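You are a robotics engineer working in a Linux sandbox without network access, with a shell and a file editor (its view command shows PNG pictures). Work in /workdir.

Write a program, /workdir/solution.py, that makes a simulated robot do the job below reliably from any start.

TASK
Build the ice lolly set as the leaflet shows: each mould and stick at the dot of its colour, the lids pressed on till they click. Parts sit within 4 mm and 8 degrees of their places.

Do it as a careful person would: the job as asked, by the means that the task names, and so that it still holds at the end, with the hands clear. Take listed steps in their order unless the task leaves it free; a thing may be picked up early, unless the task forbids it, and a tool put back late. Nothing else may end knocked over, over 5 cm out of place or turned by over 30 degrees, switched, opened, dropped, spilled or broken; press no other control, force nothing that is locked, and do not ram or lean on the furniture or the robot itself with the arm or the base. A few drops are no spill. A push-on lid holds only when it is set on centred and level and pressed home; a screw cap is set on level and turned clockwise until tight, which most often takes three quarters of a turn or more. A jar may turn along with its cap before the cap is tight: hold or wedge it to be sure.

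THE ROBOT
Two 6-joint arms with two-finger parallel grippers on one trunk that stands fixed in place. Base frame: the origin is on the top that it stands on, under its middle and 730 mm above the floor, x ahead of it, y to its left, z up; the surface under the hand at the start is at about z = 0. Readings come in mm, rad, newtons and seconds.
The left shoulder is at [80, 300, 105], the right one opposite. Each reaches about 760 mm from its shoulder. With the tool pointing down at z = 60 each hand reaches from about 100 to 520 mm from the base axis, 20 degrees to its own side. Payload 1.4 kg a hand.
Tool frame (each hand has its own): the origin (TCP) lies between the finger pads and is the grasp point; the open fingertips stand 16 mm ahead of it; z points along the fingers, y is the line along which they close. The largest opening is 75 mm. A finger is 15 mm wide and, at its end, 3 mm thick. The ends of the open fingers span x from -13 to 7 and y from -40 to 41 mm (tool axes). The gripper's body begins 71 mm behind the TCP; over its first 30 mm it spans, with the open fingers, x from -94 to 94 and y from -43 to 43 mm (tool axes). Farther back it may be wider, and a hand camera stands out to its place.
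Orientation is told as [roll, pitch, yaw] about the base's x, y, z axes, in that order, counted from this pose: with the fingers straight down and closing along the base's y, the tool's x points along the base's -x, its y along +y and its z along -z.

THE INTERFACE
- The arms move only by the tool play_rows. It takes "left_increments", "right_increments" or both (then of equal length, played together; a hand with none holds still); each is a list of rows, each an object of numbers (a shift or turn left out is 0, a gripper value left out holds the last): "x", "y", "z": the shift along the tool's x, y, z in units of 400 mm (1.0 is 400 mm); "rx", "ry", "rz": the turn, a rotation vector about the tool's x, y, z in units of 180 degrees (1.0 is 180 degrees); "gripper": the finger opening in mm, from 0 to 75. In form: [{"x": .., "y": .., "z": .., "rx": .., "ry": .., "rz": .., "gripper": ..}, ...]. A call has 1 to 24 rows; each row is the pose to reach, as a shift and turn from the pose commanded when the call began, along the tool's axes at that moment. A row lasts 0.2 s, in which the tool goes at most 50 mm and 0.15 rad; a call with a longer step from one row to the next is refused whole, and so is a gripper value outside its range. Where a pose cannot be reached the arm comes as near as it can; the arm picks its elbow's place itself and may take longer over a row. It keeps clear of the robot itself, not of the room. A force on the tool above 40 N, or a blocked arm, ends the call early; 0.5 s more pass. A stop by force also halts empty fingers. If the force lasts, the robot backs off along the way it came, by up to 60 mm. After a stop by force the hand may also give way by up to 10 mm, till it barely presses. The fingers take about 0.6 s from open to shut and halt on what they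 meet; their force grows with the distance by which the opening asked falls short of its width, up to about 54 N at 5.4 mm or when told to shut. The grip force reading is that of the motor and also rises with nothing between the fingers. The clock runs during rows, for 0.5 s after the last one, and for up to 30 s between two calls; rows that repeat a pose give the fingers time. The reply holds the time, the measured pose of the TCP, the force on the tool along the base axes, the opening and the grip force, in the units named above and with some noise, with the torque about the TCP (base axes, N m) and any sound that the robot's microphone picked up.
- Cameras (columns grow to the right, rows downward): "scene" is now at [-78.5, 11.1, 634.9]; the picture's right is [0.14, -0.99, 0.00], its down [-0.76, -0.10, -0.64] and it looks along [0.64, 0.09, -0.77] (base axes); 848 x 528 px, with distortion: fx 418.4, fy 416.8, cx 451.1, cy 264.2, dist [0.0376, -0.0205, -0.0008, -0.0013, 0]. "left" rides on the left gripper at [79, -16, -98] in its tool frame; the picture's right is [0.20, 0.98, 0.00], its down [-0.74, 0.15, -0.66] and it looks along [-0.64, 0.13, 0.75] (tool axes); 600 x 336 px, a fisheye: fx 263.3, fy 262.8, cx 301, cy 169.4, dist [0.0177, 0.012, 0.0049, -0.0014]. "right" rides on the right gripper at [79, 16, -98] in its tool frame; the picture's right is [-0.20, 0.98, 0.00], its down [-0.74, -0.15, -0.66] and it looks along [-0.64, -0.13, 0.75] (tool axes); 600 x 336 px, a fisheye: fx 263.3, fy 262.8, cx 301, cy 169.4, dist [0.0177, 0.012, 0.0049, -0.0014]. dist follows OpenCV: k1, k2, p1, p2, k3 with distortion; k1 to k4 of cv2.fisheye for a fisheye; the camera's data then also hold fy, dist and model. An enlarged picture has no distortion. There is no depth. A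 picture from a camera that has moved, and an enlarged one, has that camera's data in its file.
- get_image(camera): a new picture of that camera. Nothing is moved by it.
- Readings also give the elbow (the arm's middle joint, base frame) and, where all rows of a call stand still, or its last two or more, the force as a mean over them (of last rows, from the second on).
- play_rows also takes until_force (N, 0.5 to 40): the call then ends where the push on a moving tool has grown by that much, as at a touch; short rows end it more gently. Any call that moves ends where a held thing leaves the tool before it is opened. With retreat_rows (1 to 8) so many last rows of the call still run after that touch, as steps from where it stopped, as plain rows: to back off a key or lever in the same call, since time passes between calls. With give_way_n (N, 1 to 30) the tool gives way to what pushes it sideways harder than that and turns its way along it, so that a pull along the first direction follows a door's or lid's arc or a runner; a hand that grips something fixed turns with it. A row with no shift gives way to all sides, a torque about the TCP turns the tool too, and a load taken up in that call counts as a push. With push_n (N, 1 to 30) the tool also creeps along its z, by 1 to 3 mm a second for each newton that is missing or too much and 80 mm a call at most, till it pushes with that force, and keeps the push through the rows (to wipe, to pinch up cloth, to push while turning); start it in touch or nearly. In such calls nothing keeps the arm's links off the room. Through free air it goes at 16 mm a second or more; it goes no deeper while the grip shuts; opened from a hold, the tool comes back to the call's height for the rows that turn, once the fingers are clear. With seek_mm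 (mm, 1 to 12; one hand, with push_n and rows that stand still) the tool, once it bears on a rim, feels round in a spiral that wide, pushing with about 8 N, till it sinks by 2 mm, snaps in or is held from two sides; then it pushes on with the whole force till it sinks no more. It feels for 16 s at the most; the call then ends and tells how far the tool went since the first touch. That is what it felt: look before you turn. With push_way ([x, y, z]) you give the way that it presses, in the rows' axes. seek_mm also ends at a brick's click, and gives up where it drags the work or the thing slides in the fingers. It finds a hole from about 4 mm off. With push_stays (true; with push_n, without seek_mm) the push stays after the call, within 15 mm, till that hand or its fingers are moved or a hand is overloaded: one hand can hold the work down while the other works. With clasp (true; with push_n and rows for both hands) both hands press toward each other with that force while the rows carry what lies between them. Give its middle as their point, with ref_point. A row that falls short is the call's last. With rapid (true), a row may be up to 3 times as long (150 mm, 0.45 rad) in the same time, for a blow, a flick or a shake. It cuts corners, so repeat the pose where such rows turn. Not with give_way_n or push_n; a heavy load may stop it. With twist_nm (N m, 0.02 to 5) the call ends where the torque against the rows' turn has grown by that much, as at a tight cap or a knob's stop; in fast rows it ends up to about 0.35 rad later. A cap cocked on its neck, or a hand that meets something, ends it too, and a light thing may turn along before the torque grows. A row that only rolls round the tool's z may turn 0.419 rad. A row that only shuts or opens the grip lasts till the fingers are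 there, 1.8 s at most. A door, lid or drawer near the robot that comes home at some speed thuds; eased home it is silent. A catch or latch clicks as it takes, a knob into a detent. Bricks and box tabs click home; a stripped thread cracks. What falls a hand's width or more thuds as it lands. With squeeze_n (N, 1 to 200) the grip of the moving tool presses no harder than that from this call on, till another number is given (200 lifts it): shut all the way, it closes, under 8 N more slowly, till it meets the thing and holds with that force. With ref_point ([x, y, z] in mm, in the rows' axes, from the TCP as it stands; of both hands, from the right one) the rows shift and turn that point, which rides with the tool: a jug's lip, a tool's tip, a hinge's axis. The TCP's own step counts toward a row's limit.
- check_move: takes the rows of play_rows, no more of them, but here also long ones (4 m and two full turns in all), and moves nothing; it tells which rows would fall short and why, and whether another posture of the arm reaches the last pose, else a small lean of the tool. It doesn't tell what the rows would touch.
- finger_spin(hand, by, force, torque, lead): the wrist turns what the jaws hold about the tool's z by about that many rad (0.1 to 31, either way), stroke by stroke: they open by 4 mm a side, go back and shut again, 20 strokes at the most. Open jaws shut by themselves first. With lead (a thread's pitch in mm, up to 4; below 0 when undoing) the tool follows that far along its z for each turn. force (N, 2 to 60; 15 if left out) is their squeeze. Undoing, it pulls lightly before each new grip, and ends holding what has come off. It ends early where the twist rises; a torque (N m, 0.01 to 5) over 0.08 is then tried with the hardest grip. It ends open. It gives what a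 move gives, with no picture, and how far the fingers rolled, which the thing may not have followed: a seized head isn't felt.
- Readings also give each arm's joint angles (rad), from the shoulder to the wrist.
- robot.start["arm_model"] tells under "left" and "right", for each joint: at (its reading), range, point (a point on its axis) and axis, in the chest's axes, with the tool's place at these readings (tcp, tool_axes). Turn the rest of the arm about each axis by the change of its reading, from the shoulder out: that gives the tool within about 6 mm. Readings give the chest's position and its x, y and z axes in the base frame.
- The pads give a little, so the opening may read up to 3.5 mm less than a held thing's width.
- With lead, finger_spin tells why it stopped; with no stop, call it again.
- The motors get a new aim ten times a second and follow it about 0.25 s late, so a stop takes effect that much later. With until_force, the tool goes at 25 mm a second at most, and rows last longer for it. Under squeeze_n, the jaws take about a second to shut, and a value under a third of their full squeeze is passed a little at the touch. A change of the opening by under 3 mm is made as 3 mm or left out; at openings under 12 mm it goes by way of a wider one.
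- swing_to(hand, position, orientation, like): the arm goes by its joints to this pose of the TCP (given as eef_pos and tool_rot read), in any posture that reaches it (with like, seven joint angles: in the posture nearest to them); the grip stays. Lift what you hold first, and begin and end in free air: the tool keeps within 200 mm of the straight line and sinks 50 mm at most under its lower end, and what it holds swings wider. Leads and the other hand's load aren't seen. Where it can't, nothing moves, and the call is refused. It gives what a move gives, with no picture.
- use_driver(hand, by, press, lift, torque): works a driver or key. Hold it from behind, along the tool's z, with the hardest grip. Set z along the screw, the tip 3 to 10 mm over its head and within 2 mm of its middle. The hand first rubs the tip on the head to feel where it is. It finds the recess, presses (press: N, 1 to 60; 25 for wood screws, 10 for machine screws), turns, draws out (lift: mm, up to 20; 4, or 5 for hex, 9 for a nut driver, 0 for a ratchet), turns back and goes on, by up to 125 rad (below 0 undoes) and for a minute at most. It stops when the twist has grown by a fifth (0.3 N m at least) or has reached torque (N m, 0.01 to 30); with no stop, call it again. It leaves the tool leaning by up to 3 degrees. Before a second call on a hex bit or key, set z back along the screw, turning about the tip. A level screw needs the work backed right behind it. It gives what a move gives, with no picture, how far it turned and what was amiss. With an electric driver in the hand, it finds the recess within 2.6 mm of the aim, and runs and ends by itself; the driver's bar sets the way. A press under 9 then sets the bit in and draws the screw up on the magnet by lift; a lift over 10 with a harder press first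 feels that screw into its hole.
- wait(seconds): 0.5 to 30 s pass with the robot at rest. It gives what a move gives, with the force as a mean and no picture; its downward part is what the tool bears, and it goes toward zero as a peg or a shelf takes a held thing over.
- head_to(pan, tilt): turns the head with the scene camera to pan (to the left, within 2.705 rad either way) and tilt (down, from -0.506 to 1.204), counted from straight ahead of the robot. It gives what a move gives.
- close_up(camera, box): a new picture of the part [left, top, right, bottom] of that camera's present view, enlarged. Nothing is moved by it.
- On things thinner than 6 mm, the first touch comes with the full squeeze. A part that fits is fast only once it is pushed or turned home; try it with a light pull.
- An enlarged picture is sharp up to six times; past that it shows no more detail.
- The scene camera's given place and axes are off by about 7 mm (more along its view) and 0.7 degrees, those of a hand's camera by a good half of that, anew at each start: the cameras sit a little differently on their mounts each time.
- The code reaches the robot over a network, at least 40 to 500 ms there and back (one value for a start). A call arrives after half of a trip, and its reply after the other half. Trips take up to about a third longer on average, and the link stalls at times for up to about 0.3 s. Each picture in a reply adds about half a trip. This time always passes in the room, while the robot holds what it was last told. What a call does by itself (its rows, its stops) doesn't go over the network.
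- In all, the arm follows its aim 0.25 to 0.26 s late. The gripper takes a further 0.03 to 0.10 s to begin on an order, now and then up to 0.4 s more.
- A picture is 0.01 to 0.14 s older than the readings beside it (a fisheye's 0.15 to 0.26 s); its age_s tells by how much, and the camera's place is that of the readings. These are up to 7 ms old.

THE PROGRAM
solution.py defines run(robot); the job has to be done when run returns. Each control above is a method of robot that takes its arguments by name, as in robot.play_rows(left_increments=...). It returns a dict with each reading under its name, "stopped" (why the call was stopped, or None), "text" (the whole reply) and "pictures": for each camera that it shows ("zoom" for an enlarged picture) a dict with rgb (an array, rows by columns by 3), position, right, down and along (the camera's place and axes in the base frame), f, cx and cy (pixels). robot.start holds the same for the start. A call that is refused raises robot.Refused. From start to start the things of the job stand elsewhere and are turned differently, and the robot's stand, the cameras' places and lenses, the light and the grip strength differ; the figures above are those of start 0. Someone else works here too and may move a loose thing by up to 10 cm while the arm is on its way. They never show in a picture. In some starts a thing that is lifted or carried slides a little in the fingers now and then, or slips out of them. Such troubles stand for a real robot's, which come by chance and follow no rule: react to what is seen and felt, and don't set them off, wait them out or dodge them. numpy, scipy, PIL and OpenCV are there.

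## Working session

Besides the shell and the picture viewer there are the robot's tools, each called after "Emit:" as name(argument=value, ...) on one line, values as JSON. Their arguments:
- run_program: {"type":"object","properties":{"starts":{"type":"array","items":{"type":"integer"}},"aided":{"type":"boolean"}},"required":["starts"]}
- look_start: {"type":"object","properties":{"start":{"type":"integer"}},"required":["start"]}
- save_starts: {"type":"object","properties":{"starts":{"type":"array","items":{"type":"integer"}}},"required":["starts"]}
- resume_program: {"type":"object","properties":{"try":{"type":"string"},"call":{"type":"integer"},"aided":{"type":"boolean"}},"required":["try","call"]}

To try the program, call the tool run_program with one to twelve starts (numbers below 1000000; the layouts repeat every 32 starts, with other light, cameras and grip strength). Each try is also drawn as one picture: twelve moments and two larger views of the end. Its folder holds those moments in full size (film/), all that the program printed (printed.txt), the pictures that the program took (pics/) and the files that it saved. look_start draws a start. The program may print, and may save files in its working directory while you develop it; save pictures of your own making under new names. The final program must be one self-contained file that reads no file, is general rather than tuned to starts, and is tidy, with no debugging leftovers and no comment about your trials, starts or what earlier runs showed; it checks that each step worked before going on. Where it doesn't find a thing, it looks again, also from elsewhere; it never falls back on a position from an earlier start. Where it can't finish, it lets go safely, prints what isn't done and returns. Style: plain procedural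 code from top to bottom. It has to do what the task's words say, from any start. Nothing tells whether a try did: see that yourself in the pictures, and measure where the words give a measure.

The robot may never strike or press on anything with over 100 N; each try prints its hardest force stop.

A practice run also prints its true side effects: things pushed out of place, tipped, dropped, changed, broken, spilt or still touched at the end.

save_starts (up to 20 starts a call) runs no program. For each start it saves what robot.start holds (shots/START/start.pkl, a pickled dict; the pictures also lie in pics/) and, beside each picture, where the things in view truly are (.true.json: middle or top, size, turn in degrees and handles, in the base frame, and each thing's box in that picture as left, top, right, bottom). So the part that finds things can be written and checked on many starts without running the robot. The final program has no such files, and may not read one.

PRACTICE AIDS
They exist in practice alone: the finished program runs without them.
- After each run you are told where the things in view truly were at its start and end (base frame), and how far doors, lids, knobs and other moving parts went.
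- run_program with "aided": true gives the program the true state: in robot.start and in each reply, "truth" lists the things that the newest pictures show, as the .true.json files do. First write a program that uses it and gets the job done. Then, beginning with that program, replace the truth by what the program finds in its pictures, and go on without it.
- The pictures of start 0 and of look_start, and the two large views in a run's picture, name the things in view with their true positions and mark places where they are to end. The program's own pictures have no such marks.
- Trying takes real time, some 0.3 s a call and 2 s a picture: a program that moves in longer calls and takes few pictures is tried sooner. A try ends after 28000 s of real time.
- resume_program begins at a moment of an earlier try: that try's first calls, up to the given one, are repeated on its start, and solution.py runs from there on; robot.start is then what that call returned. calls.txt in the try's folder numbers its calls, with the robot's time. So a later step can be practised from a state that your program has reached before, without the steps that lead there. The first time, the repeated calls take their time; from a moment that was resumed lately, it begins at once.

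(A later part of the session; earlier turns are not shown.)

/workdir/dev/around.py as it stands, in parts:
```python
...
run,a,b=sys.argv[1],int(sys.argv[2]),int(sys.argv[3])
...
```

View /workdir/runs/070_start253/film.png

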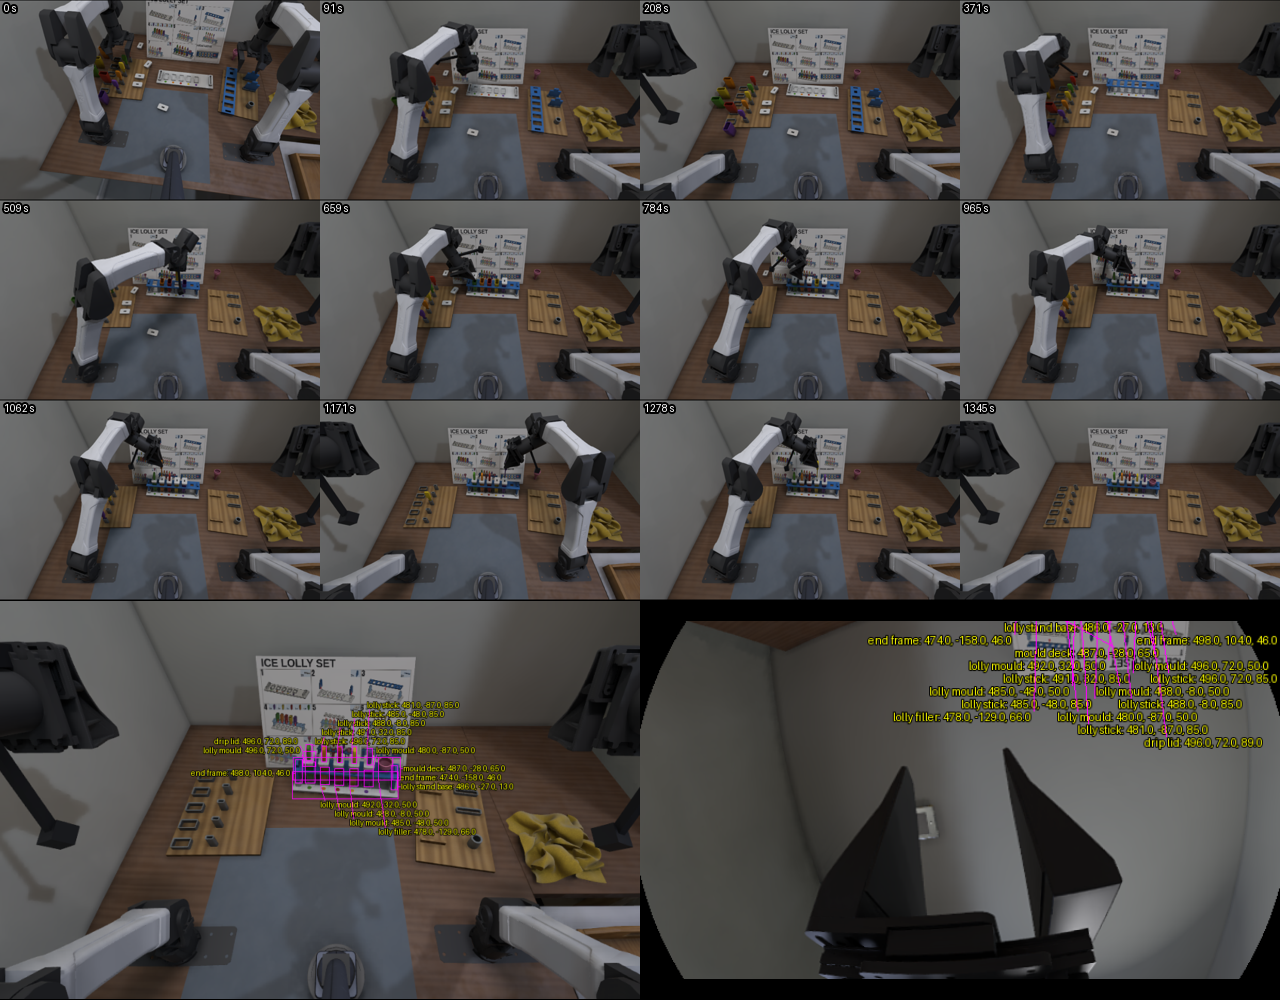

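View /workdir/runs/070_start257/film.png

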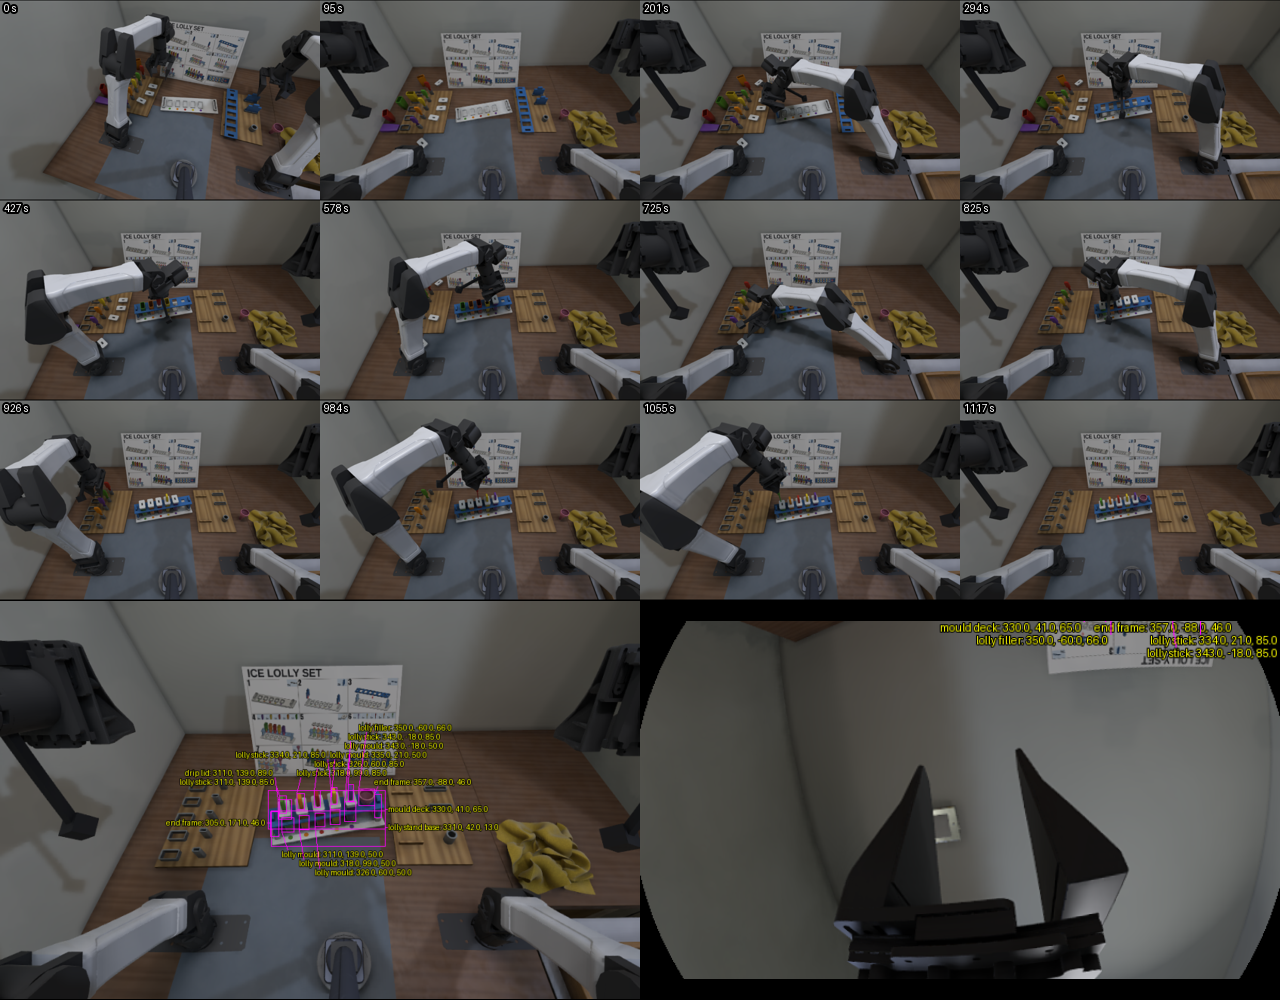

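View /workdir/runs/070_start246/film.png

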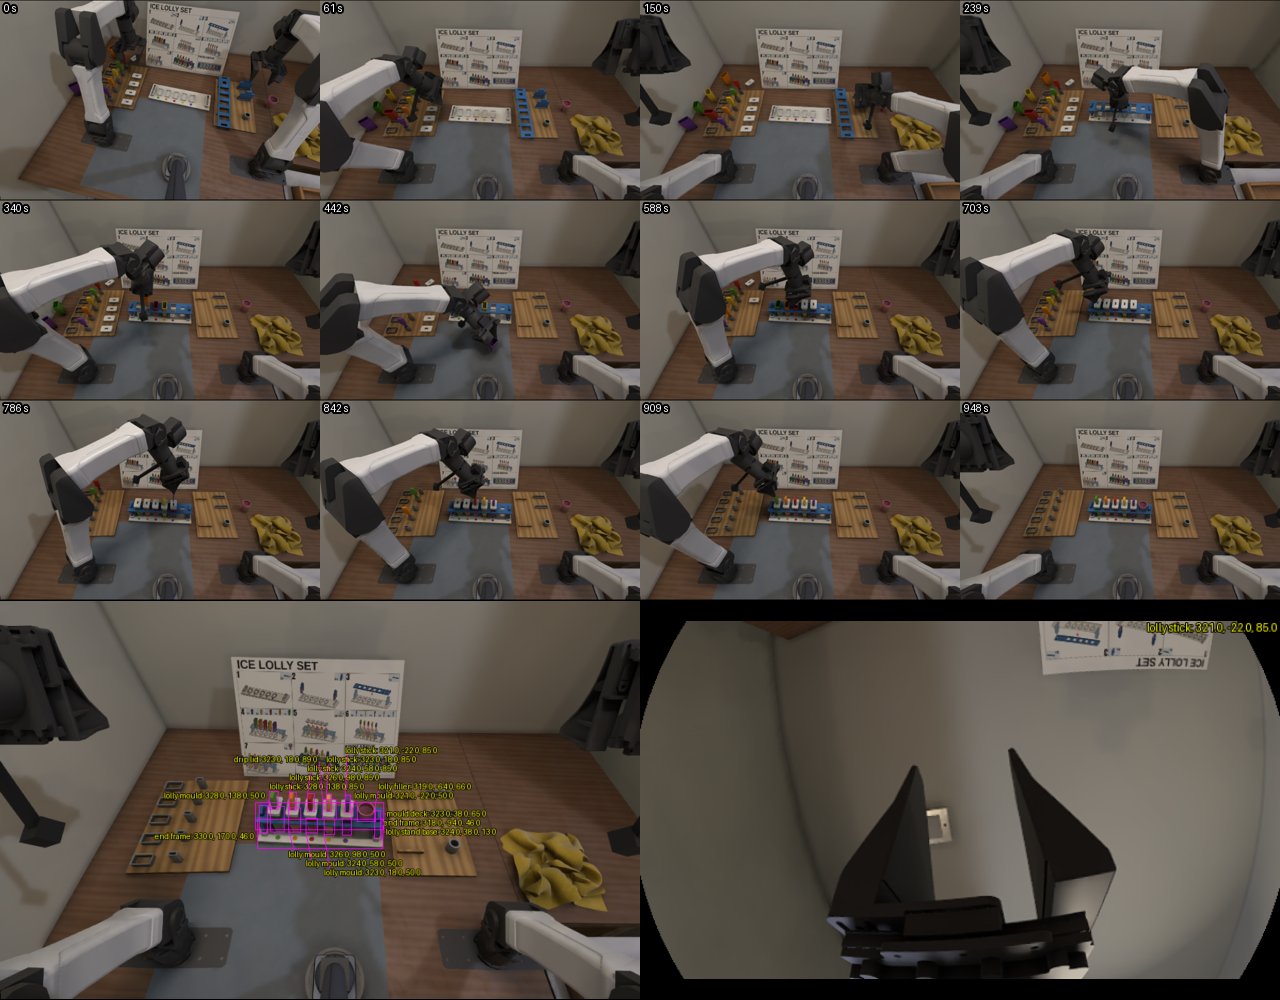

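```bash
cd /workdir && cat dev/around.py; sed -n 1,110p runs/070_start253/calls.txt | cut -c1-150; ls runs/070_start253/pics | grep scene | grep png | head -20
```

```text
import sys,glob,os,cv2,numpy as np
def call_pics(run):
    d=glob.glob(f'/workdir/runs/{run}*')[0]
    calls=[int(l.split()[0]) for l in open(d+'/calls.txt') if l.split()[-1] in('get_image','close_up')]
    fs=sorted([f for f in glob.glob(d+'/pics/*.png') if not os.path.basename(f).startswith('000')],key=lambda f:int(os.path.basename(f).split('_')[0]))
    return dict(zip(calls,fs))
run,a,b=sys.argv[1],int(sys.argv[2]),int(sys.argv[3])
ims=[]
for c,f in call_pics(run).items():
    if a<=c<=b:
        im=cv2.imread(f); s=min(400/im.shape[1],280/im.shape[0]); im=cv2.resize(im,None,fx=s,fy=s,interpolation=cv2.INTER_AREA)
        im=np.uint8(255*np.clip(im/np.percentile(im,99.5),0,1)**.8)
        o=np.zeros((280,400,3),np.uint8); o[:im.shape[0],:im.shape[1]]=im
        cv2.putText(o,str(c),(4,18),0,.6,(0,255,255),2); ims.append(o)
while len(ims)%4: ims.append(0*ims[0])
cv2.imwrite('/workdir/tmp/a.png',np.vstack([np.hstack(ims[i:i+4]) for i in range(0,len(ims),4)]))
1 1.2 s head_to
2 3.8 s play_rows
3 6.3 s play_rows
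4 7.3 s head_to
5 7.4 s get_image
6 7.7 s close_up
7 9.6 s head_to
8 9.7 s get_image
9 9.9 s get_image
10 10.2 s close_up
11 12.2 s close_up
12 12.8 s close_up
13 13.2 s close_up
14 14.0 s close_up
15 14.6 s close_up
16 15.6 s close_up
17 16.1 s close_up
18 17.1 s close_up
19 18.0 s close_up
20 18.5 s close_up
21 19.0 s close_up
22 20.5 s close_up
23 22.2 s play_rows
24 22.3 s get_image
25 26.8 s play_rows
26 27.9 s wait
27 27.9 s get_image
28 32.7 s play_rows
29 33.8 s wait
30 33.9 s get_image
31 39.7 s play_rows
32 41.9 s play_rows
33 42.9 s wait
34 43.0 s get_image
35 48.9 s play_rows
36 50.3 s play_rows
37 51.4 s wait
38 51.5 s get_image
39 57.4 s play_rows
40 58.3 s play_rows
41 59.4 s wait
42 59.5 s get_image
43 63.2 s play_rows
44 64.3 s wait
45 64.4 s get_image
46 70.3 s play_rows
47 71.4 s wait
48 71.5 s get_image
49 77.8 s play_rows
50 78.9 s wait
51 79.0 s get_image
52 83.2 s play_rows
53 84.3 s wait
54 84.4 s get_image
55 91.0 s play_rows
56 92.0 s wait
57 92.1 s get_image
58 97.6 s play_rows
59 98.7 s wait
60 98.8 s get_image
61 107.7 s play_rows
62 108.8 s wait
63 108.8 s get_image
64 118.2 s play_rows
65 119.3 s wait
66 119.4 s get_image
67 132.2 s play_rows
68 133.2 s wait
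69 133.4 s get_image
70 138.7 s play_rows
71 138.8 s get_image
72 139.1 s close_up
73 140.3 s play_rows
74 140.4 s get_image
75 144.8 s play_rows
76 145.9 s wait
77 146.0 s get_image
78 150.3 s play_rows
79 151.4 s wait
80 151.4 s get_image
81 157.0 s play_rows
82 157.8 s play_rows
83 158.9 s wait
84 159.0 s get_image
85 161.5 s play_rows
86 162.6 s wait
87 162.7 s get_image
88 167.0 s play_rows
89 168.1 s wait
90 168.2 s get_image
91 171.8 s play_rows
92 172.9 s wait
93 173.0 s get_image
94 177.6 s play_rows
95 178.6 s wait
96 178.7 s get_image
97 182.0 s play_rows
98 183.1 s wait
99 183.2 s get_image
100 187.7 s play_rows
101 188.8 s wait
102 188.9 s get_image
103 192.6 s play_rows
104 193.7 s wait
105 193.8 s get_image
106 197.0 s play_rows
107 198.1 s wait
108 198.1 s get_image
109 201.6 s play_rows
110 202.7 s wait
000_scene.png
006_scene.png
009_scene.png
010_scene.png
088_scene.png
1005_scene.png
1024_scene.png
136_scene.png
171_scene.png
173_scene.png
189_scene.png
208_scene.png
222_scene.png
238_scene.png
256_scene.png
275_scene.png
291_scene.png
312_scene.png
326_scene.png
348_scene.png
```

```bash
cd /workdir && grep -n -i "left the tool\|out of reach\|stopped\|thud" runs/070_start257/calls.txt | cut -c1-220 | head -30
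```

```text
(no output)
```

```bash
cd /workdir && python3 - <<'E'
import cv2,numpy as np
d='runs/070_start253/pics/'
ims=[]
for n in ['009','088','136','171','173','189']:
    im=cv2.imread(d+n+'_scene.png')
    im=np.uint8(255*np.clip(im/np.percentile(im,99.5),0,1)**.8)
    im=cv2.resize(im[100:400,200:700],None,fx=1,fy=1)
    cv2.putText(im,n,(4,18),0,.6,(0,255,255),2); ims.append(im)
cv2.imwrite('tmp/b.png',np.vstack([np.hstack(ims[:3]),np.hstack(ims[3:])]))
E
sed -n 110,200p runs/070_start253/calls.txt | tr '\n' ';'; python3 dev/around.py 070_start253 40 130
```

```text
110 202.7 s wait;111 202.8 s get_image;112 207.8 s play_rows;113 207.9 s get_image;114 208.2 s close_up;115 209.8 s play_rows;116 209.9 s get_image;117 214.1 s play_rows;118 215.2 s wait;119 215.3 s get_image;120 220.4 s play_rows;121 221.5 s wait;122 221.6 s get_image;123 227.4 s play_rows;124 229.6 s play_rows;125 230.7 s wait;126 230.8 s get_image;127 233.9 s play_rows;128 235.0 s wait;129 235.1 s get_image;130 239.0 s play_rows;131 240.1 s wait;132 240.1 s get_image;133 242.3 s play_rows;134 243.3 s wait;135 243.4 s get_image;136 248.8 s play_rows;137 249.9 s wait;138 250.0 s get_image;139 256.1 s play_rows;140 257.1 s play_rows;141 258.1 s wait;142 258.2 s get_image;143 262.7 s play_rows;144 262.8 s get_image;145 263.0 s close_up;146 263.3 s get_image;147 263.5 s close_up;148 267.1 s play_rows;149 267.9 s play_rows;150 268.0 s close_up;151 268.2 s close_up;152 269.3 s play_rows;153 270.1 s play_rows;154 271.0 s play_rows;155 272.2 s play_rows;156 273.6 s play_rows;157 275.6 s play_rows;158 275.7 s close_up;159 275.8 s close_up;160 280.8 s play_rows;161 280.9 s get_image;162 281.1 s close_up;163 281.4 s close_up;164 281.5 s close_up;165 282.5 s play_rows;166 283.3 s play_rows;167 283.4 s close_up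;168 283.5 s close_up;169 284.5 s play_rows;170 285.3 s play_rows;171 286.1 s play_rows;172 286.9 s play_rows;173 287.6 s play_rows;174 288.4 s play_rows;175 289.4 s play_rows;176 291.0 s play_rows;177 292.6 s play_rows;178 292.7 s close_up;179 292.9 s close_up;180 293.1 s get_image;181 293.3 s close_up;182 299.1 s play_rows;183 299.8 s play_rows;184 299.9 s close_up;185 300.1 s close_up;186 301.2 s play_rows;187 302.4 s play_rows;188 304.2 s play_rows;189 306.2 s play_rows;190 306.2 s close_up;191 306.4 s close_up;192 311.0 s play_rows;193 311.1 s get_image;194 311.3 s close_up;195 311.6 s close_up;196 311.7 s close_up;197 312.8 s play_rows;198 313.5 s play_rows;199 313.6 s close_up;200 313.8 s close_up;
```

View /workdir/tmp/b.png

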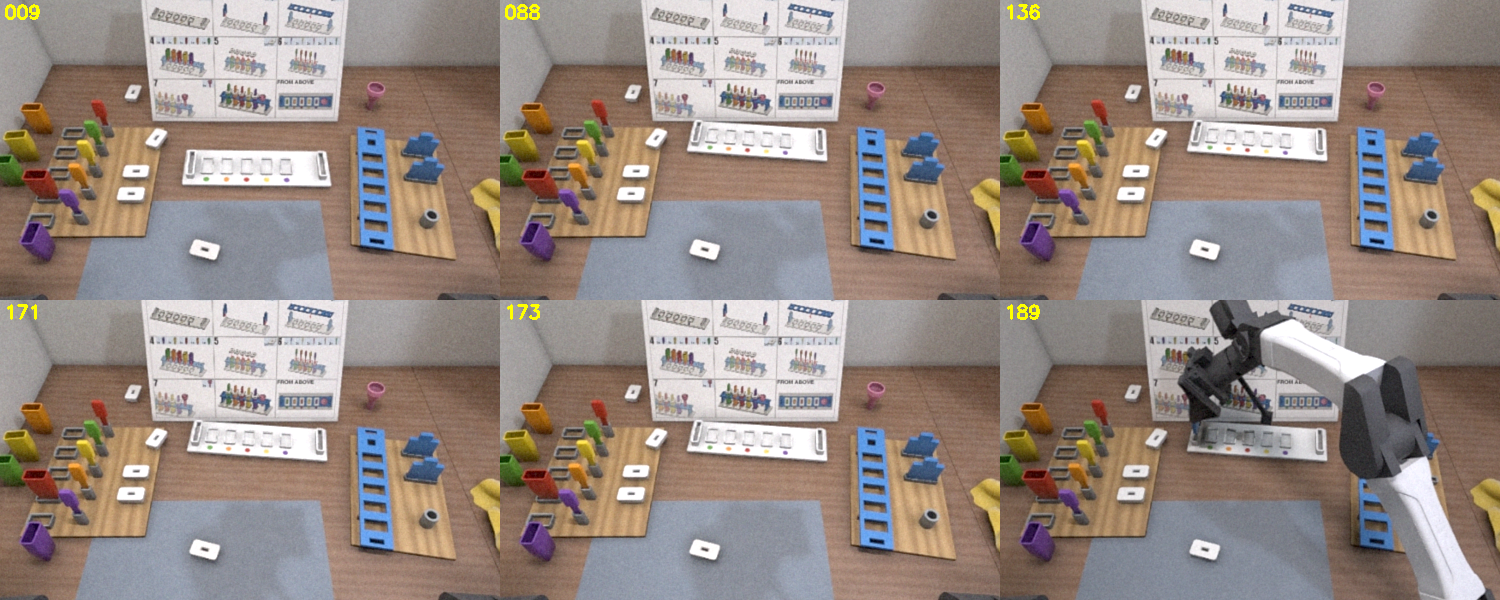

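View /workdir/tmp/a.png

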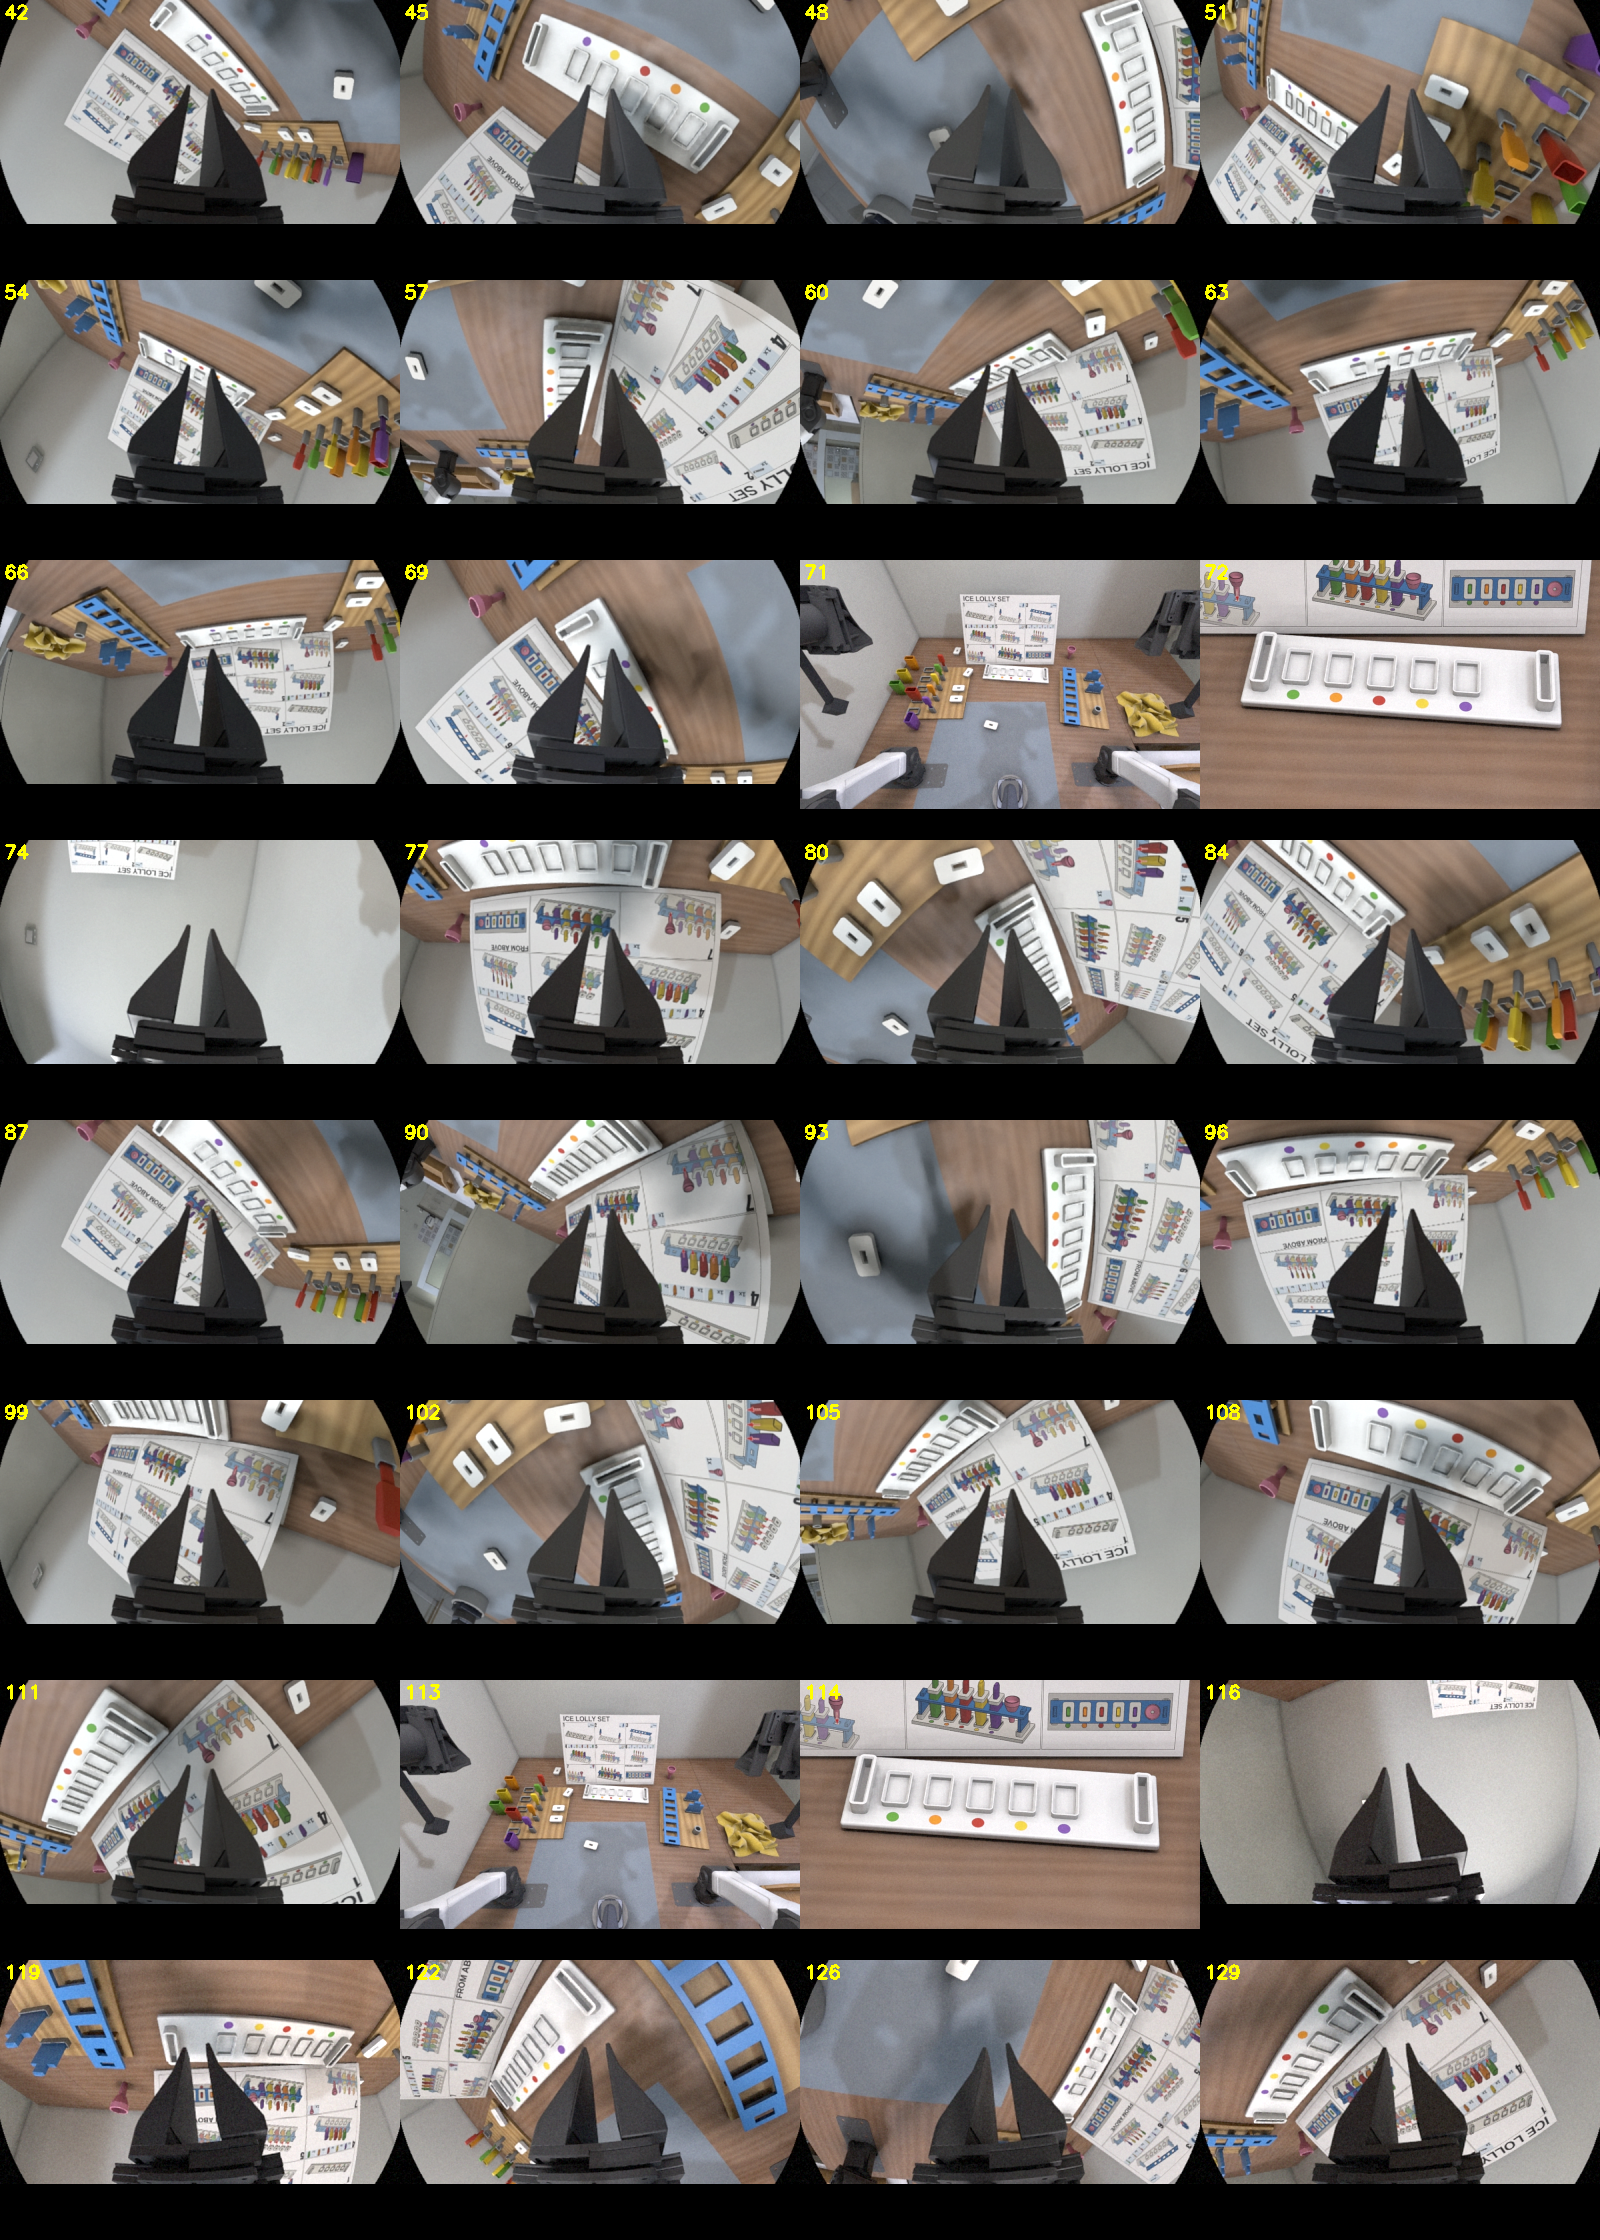

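```bash
cd /workdir && awk '$2>690 && $2<830' runs/070_start257/calls.txt | tr '\n' ';'; a=$(awk '$2>700{print $1; exit}' runs/070_start257/calls.txt); b=$(awk '$2>825{print $1; exit}' runs/070_start257/calls.txt); echo; echo $a $b; python3 dev/around.py 070_start257 $a $b
```

```text
553 690.1 s close_up;554 693.9 s check_move;555 694.1 s check_move;556 695.7 s wait;557 696.0 s get_image;558 696.3 s close_up;559 699.9 s check_move;560 705.8 s play_rows;561 709.1 s play_rows;562 710.3 s play_rows;563 711.2 s play_rows;564 711.4 s close_up;565 711.6 s close_up;566 712.8 s play_rows;567 713.6 s play_rows;568 714.7 s play_rows;569 715.6 s play_rows;570 716.9 s play_rows;571 718.2 s play_rows;572 719.3 s play_rows;573 720.2 s play_rows;574 722.9 s play_rows;575 724.6 s play_rows;576 724.8 s close_up;577 725.1 s close_up;578 725.4 s get_image;579 731.1 s play_rows;580 733.9 s play_rows;581 734.1 s get_image;582 734.5 s close_up;583 735.0 s close_up;584 735.3 s get_image;585 735.6 s close_up;586 736.2 s close_up;587 740.7 s check_move;588 746.5 s play_rows;589 748.5 s play_rows;590 749.5 s play_rows;591 749.7 s close_up;592 750.0 s close_up;593 751.3 s play_rows;594 752.2 s play_rows;595 753.2 s play_rows;596 754.3 s play_rows;597 755.6 s play_rows;598 757.2 s play_rows;599 758.9 s wait;600 760.4 s play_rows;601 761.3 s swing_to;602 767.0 s play_rows;603 769.0 s play_rows;604 769.2 s get_image;605 769.5 s close_up;606 773.4 s check_move;607 779.1 s play_rows;608 781.8 s play_rows;609 782.6 s play_rows;610 782.8 s close_up;611 783.1 s close_up;612 784.5 s play_rows;613 785.4 s play_rows;614 786.5 s play_rows;615 787.4 s play_rows;616 788.3 s play_rows;617 789.4 s play_rows;618 790.7 s play_rows;619 791.8 s play_rows;620 792.7 s play_rows;621 795.4 s play_rows;622 797.1 s play_rows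;623 797.3 s close_up;624 797.6 s close_up;625 797.9 s get_image;626 798.2 s close_up;627 807.0 s play_rows;628 808.1 s play_rows;629 808.2 s close_up;630 808.5 s close_up;631 809.9 s play_rows;632 810.7 s play_rows;633 811.6 s play_rows;634 812.9 s play_rows;635 813.8 s play_rows;636 814.7 s play_rows;637 815.6 s play_rows;638 817.3 s play_rows;639 819.4 s play_rows;640 819.6 s close_up;641 819.8 s close_up;642 824.6 s play_rows;643 824.8 s get_image;644 825.1 s close_up;645 825.6 s close_up;646 825.9 s close_up;647 827.4 s play_rows;648 828.2 s play_rows;649 828.4 s close_up;650 828.7 s close_up;
560 644
```

View /workdir/tmp/a.png

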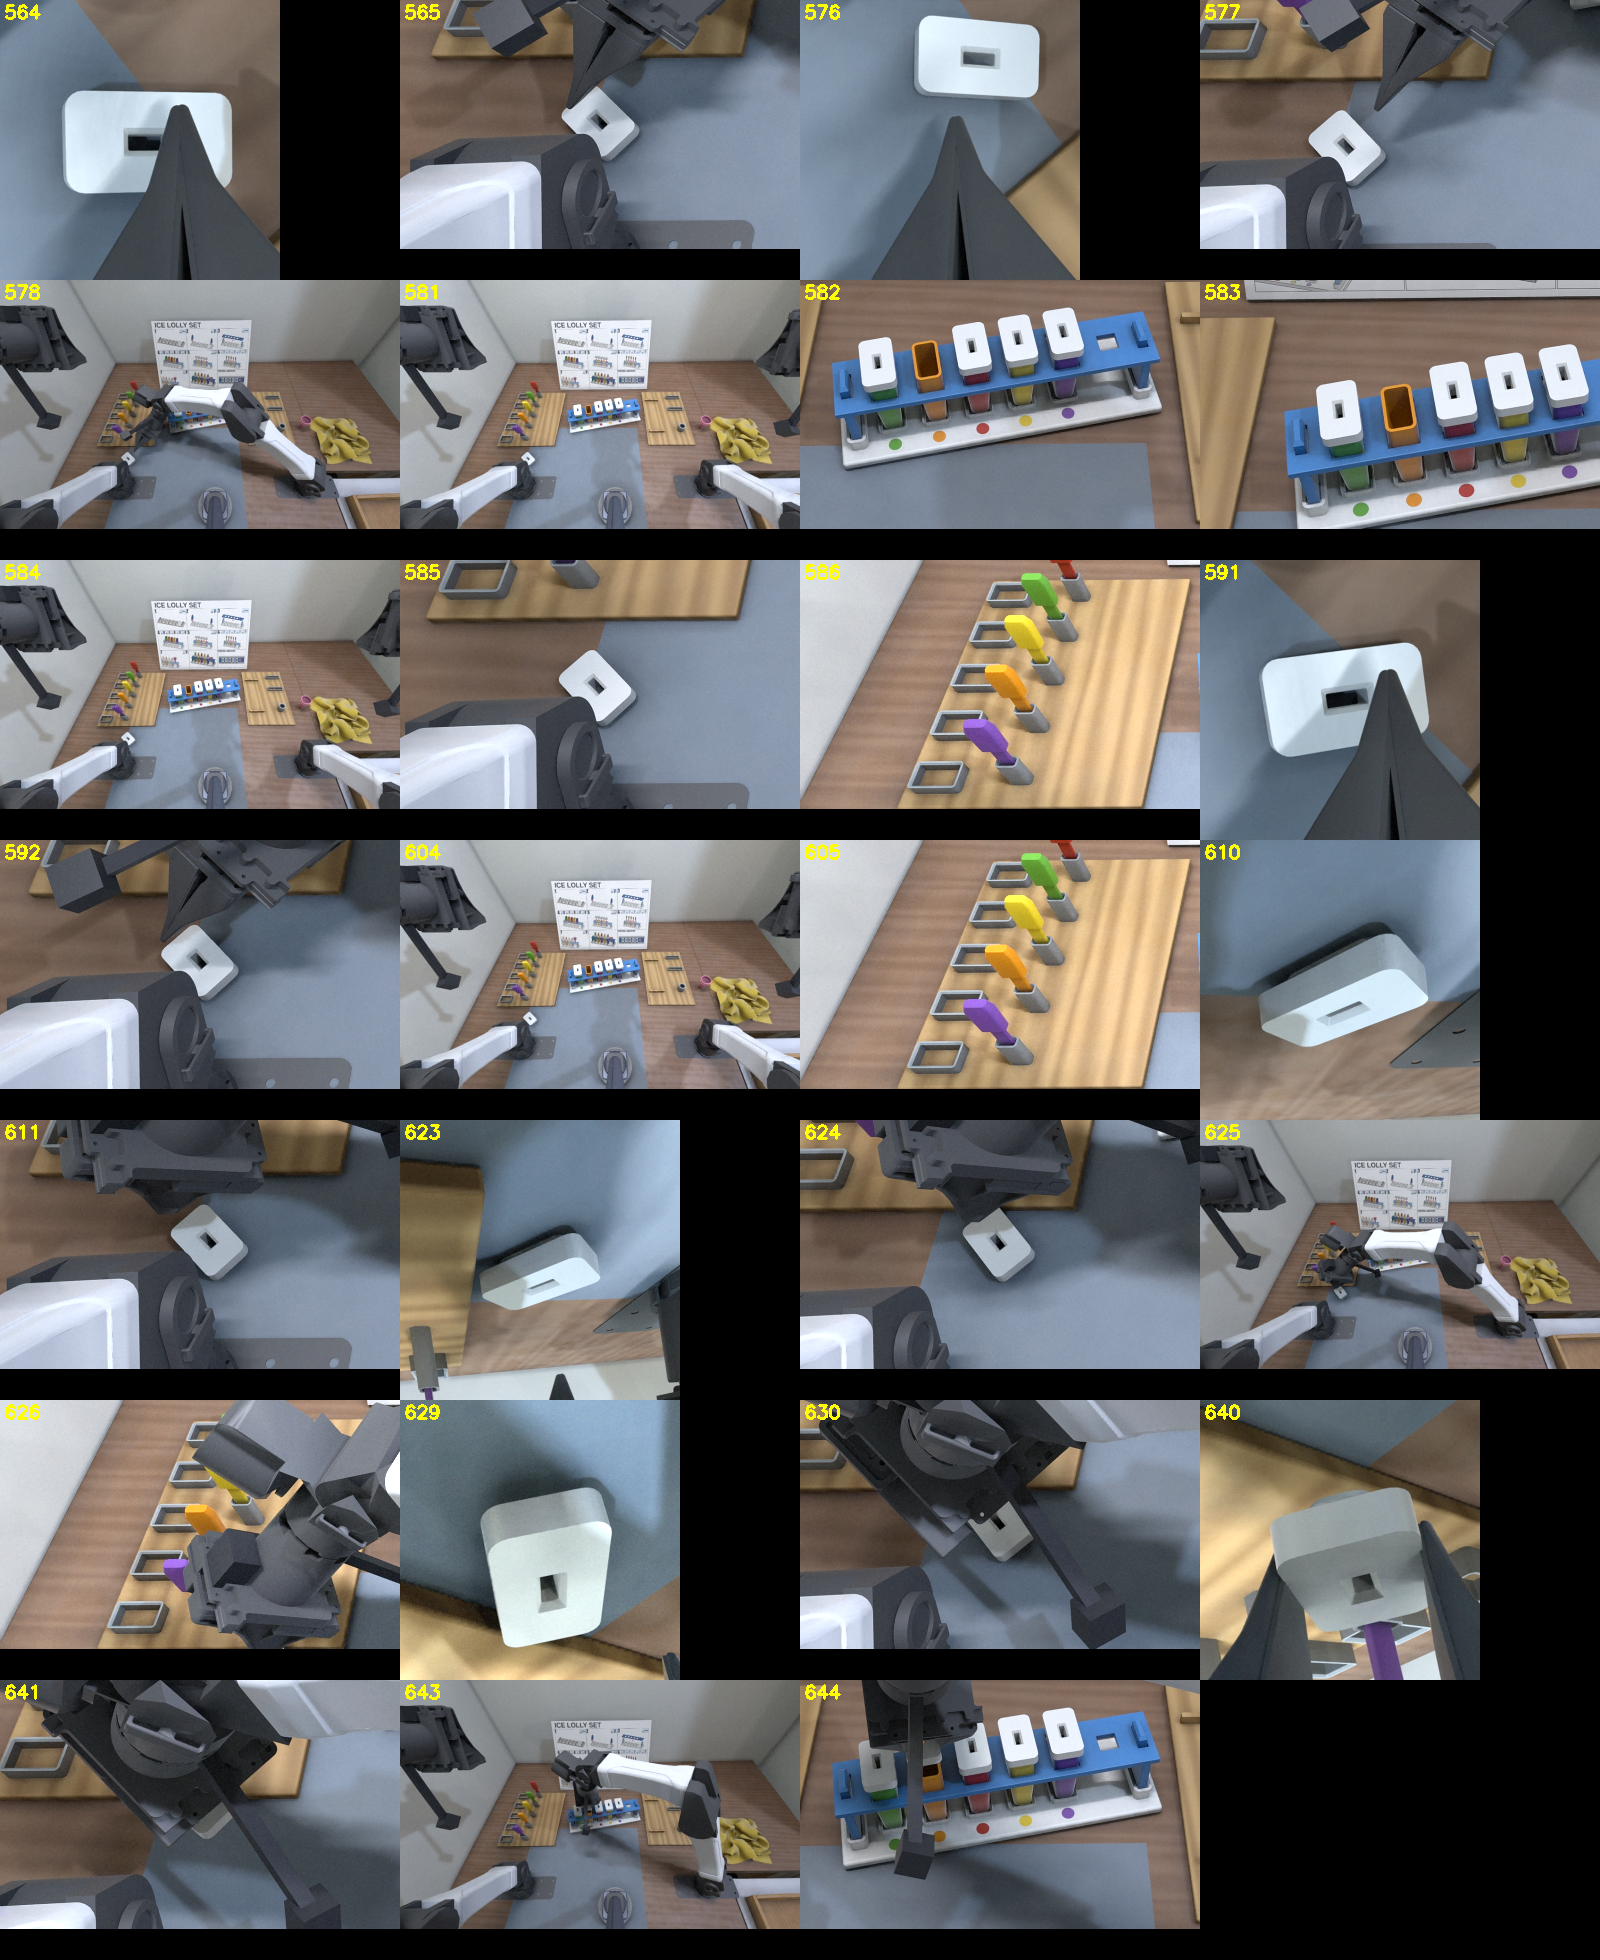

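```bash
cd /workdir && awk '$2>630 && $2<700' runs/070_start257/calls.txt | tr '\n' ';'; a=$(awk '$2>625{print $1; exit}' runs/070_start257/calls.txt); python3 dev/around.py 070_start257 $a 560; grep -n "def leaning" -A14 src/p3*.py; grep -n "leaning" src/*.py | head
```

```text
504 630.7 s play_rows;505 632.2 s play_rows;506 633.3 s play_rows;507 635.8 s play_rows;508 637.3 s play_rows;509 638.6 s play_rows;510 640.2 s play_rows;511 640.4 s close_up;512 640.7 s close_up;513 641.1 s get_image;514 641.4 s close_up;515 646.2 s play_rows;516 647.3 s play_rows;517 647.5 s close_up;518 647.8 s close_up;519 649.1 s play_rows;520 650.4 s play_rows;521 651.2 s play_rows;522 652.1 s play_rows;523 653.6 s play_rows;524 655.7 s play_rows;525 655.9 s close_up;526 656.2 s close_up;527 662.1 s play_rows;528 664.4 s play_rows;529 664.5 s get_image;530 664.9 s close_up;531 665.3 s close_up;532 665.6 s close_up;533 667.0 s play_rows;534 668.1 s play_rows;535 668.2 s close_up;536 668.5 s close_up;537 669.9 s play_rows;538 671.4 s play_rows;539 672.7 s play_rows;540 673.6 s play_rows;541 675.5 s play_rows;542 676.8 s play_rows;543 678.1 s play_rows;544 679.9 s play_rows;545 680.0 s close_up;546 680.3 s close_up;547 680.7 s get_image;548 681.0 s close_up;549 685.7 s play_rows;550 687.9 s check_move;551 689.6 s wait;552 689.8 s get_image;553 690.1 s close_up;554 693.9 s check_move;555 694.1 s check_move;556 695.7 s wait;557 696.0 s get_image;558 696.3 s close_up;559 699.9 s check_move;131:def leaning(place, yaw, tilt):
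132-    """The tool at a place, its fingers leaning by tilt toward the heading yaw, the camera behind."""
133-    return pose(place, Z * yaw) @ spin(Y, -tilt) @ FINGERS_DOWN
134-
135-
136-def finger_shape(side):
137-    """A wedge whose pad lies at y = 0. Its sections: z, how far back it reaches along x, its thickness."""
138-    sections = [(-70, -96, 26), (-50, -96, 24), (-40, -66, 19), (-26, -46, 13), (-12, -31, 7), (-3, -22, 5),
139-                (5, -14, 4), (11, -8, 3.5), (16, -3, 3)]
140-    boxes = [(low[0], high[0], 7 - (low[1] + high[1]) / 2, low[2], 3.5 + (low[1] + high[1]) / 4, side * low[2] / 2)
141-             for low, high in zip(sections, sections[1:])]
142-    rings = [square(z, 9 - back, thick + 1, ((7 + back) / 2, side * thick / 2)) for z, back, thick in sections]
143-    return shape(boxes, [loft(rings)])
144-
145-
src/p3_arm.py:131:def leaning(place, yaw, tilt):
src/p3_arm.py:132:    """The tool at a place, its fingers leaning by tilt toward the heading yaw, the camera behind."""
```

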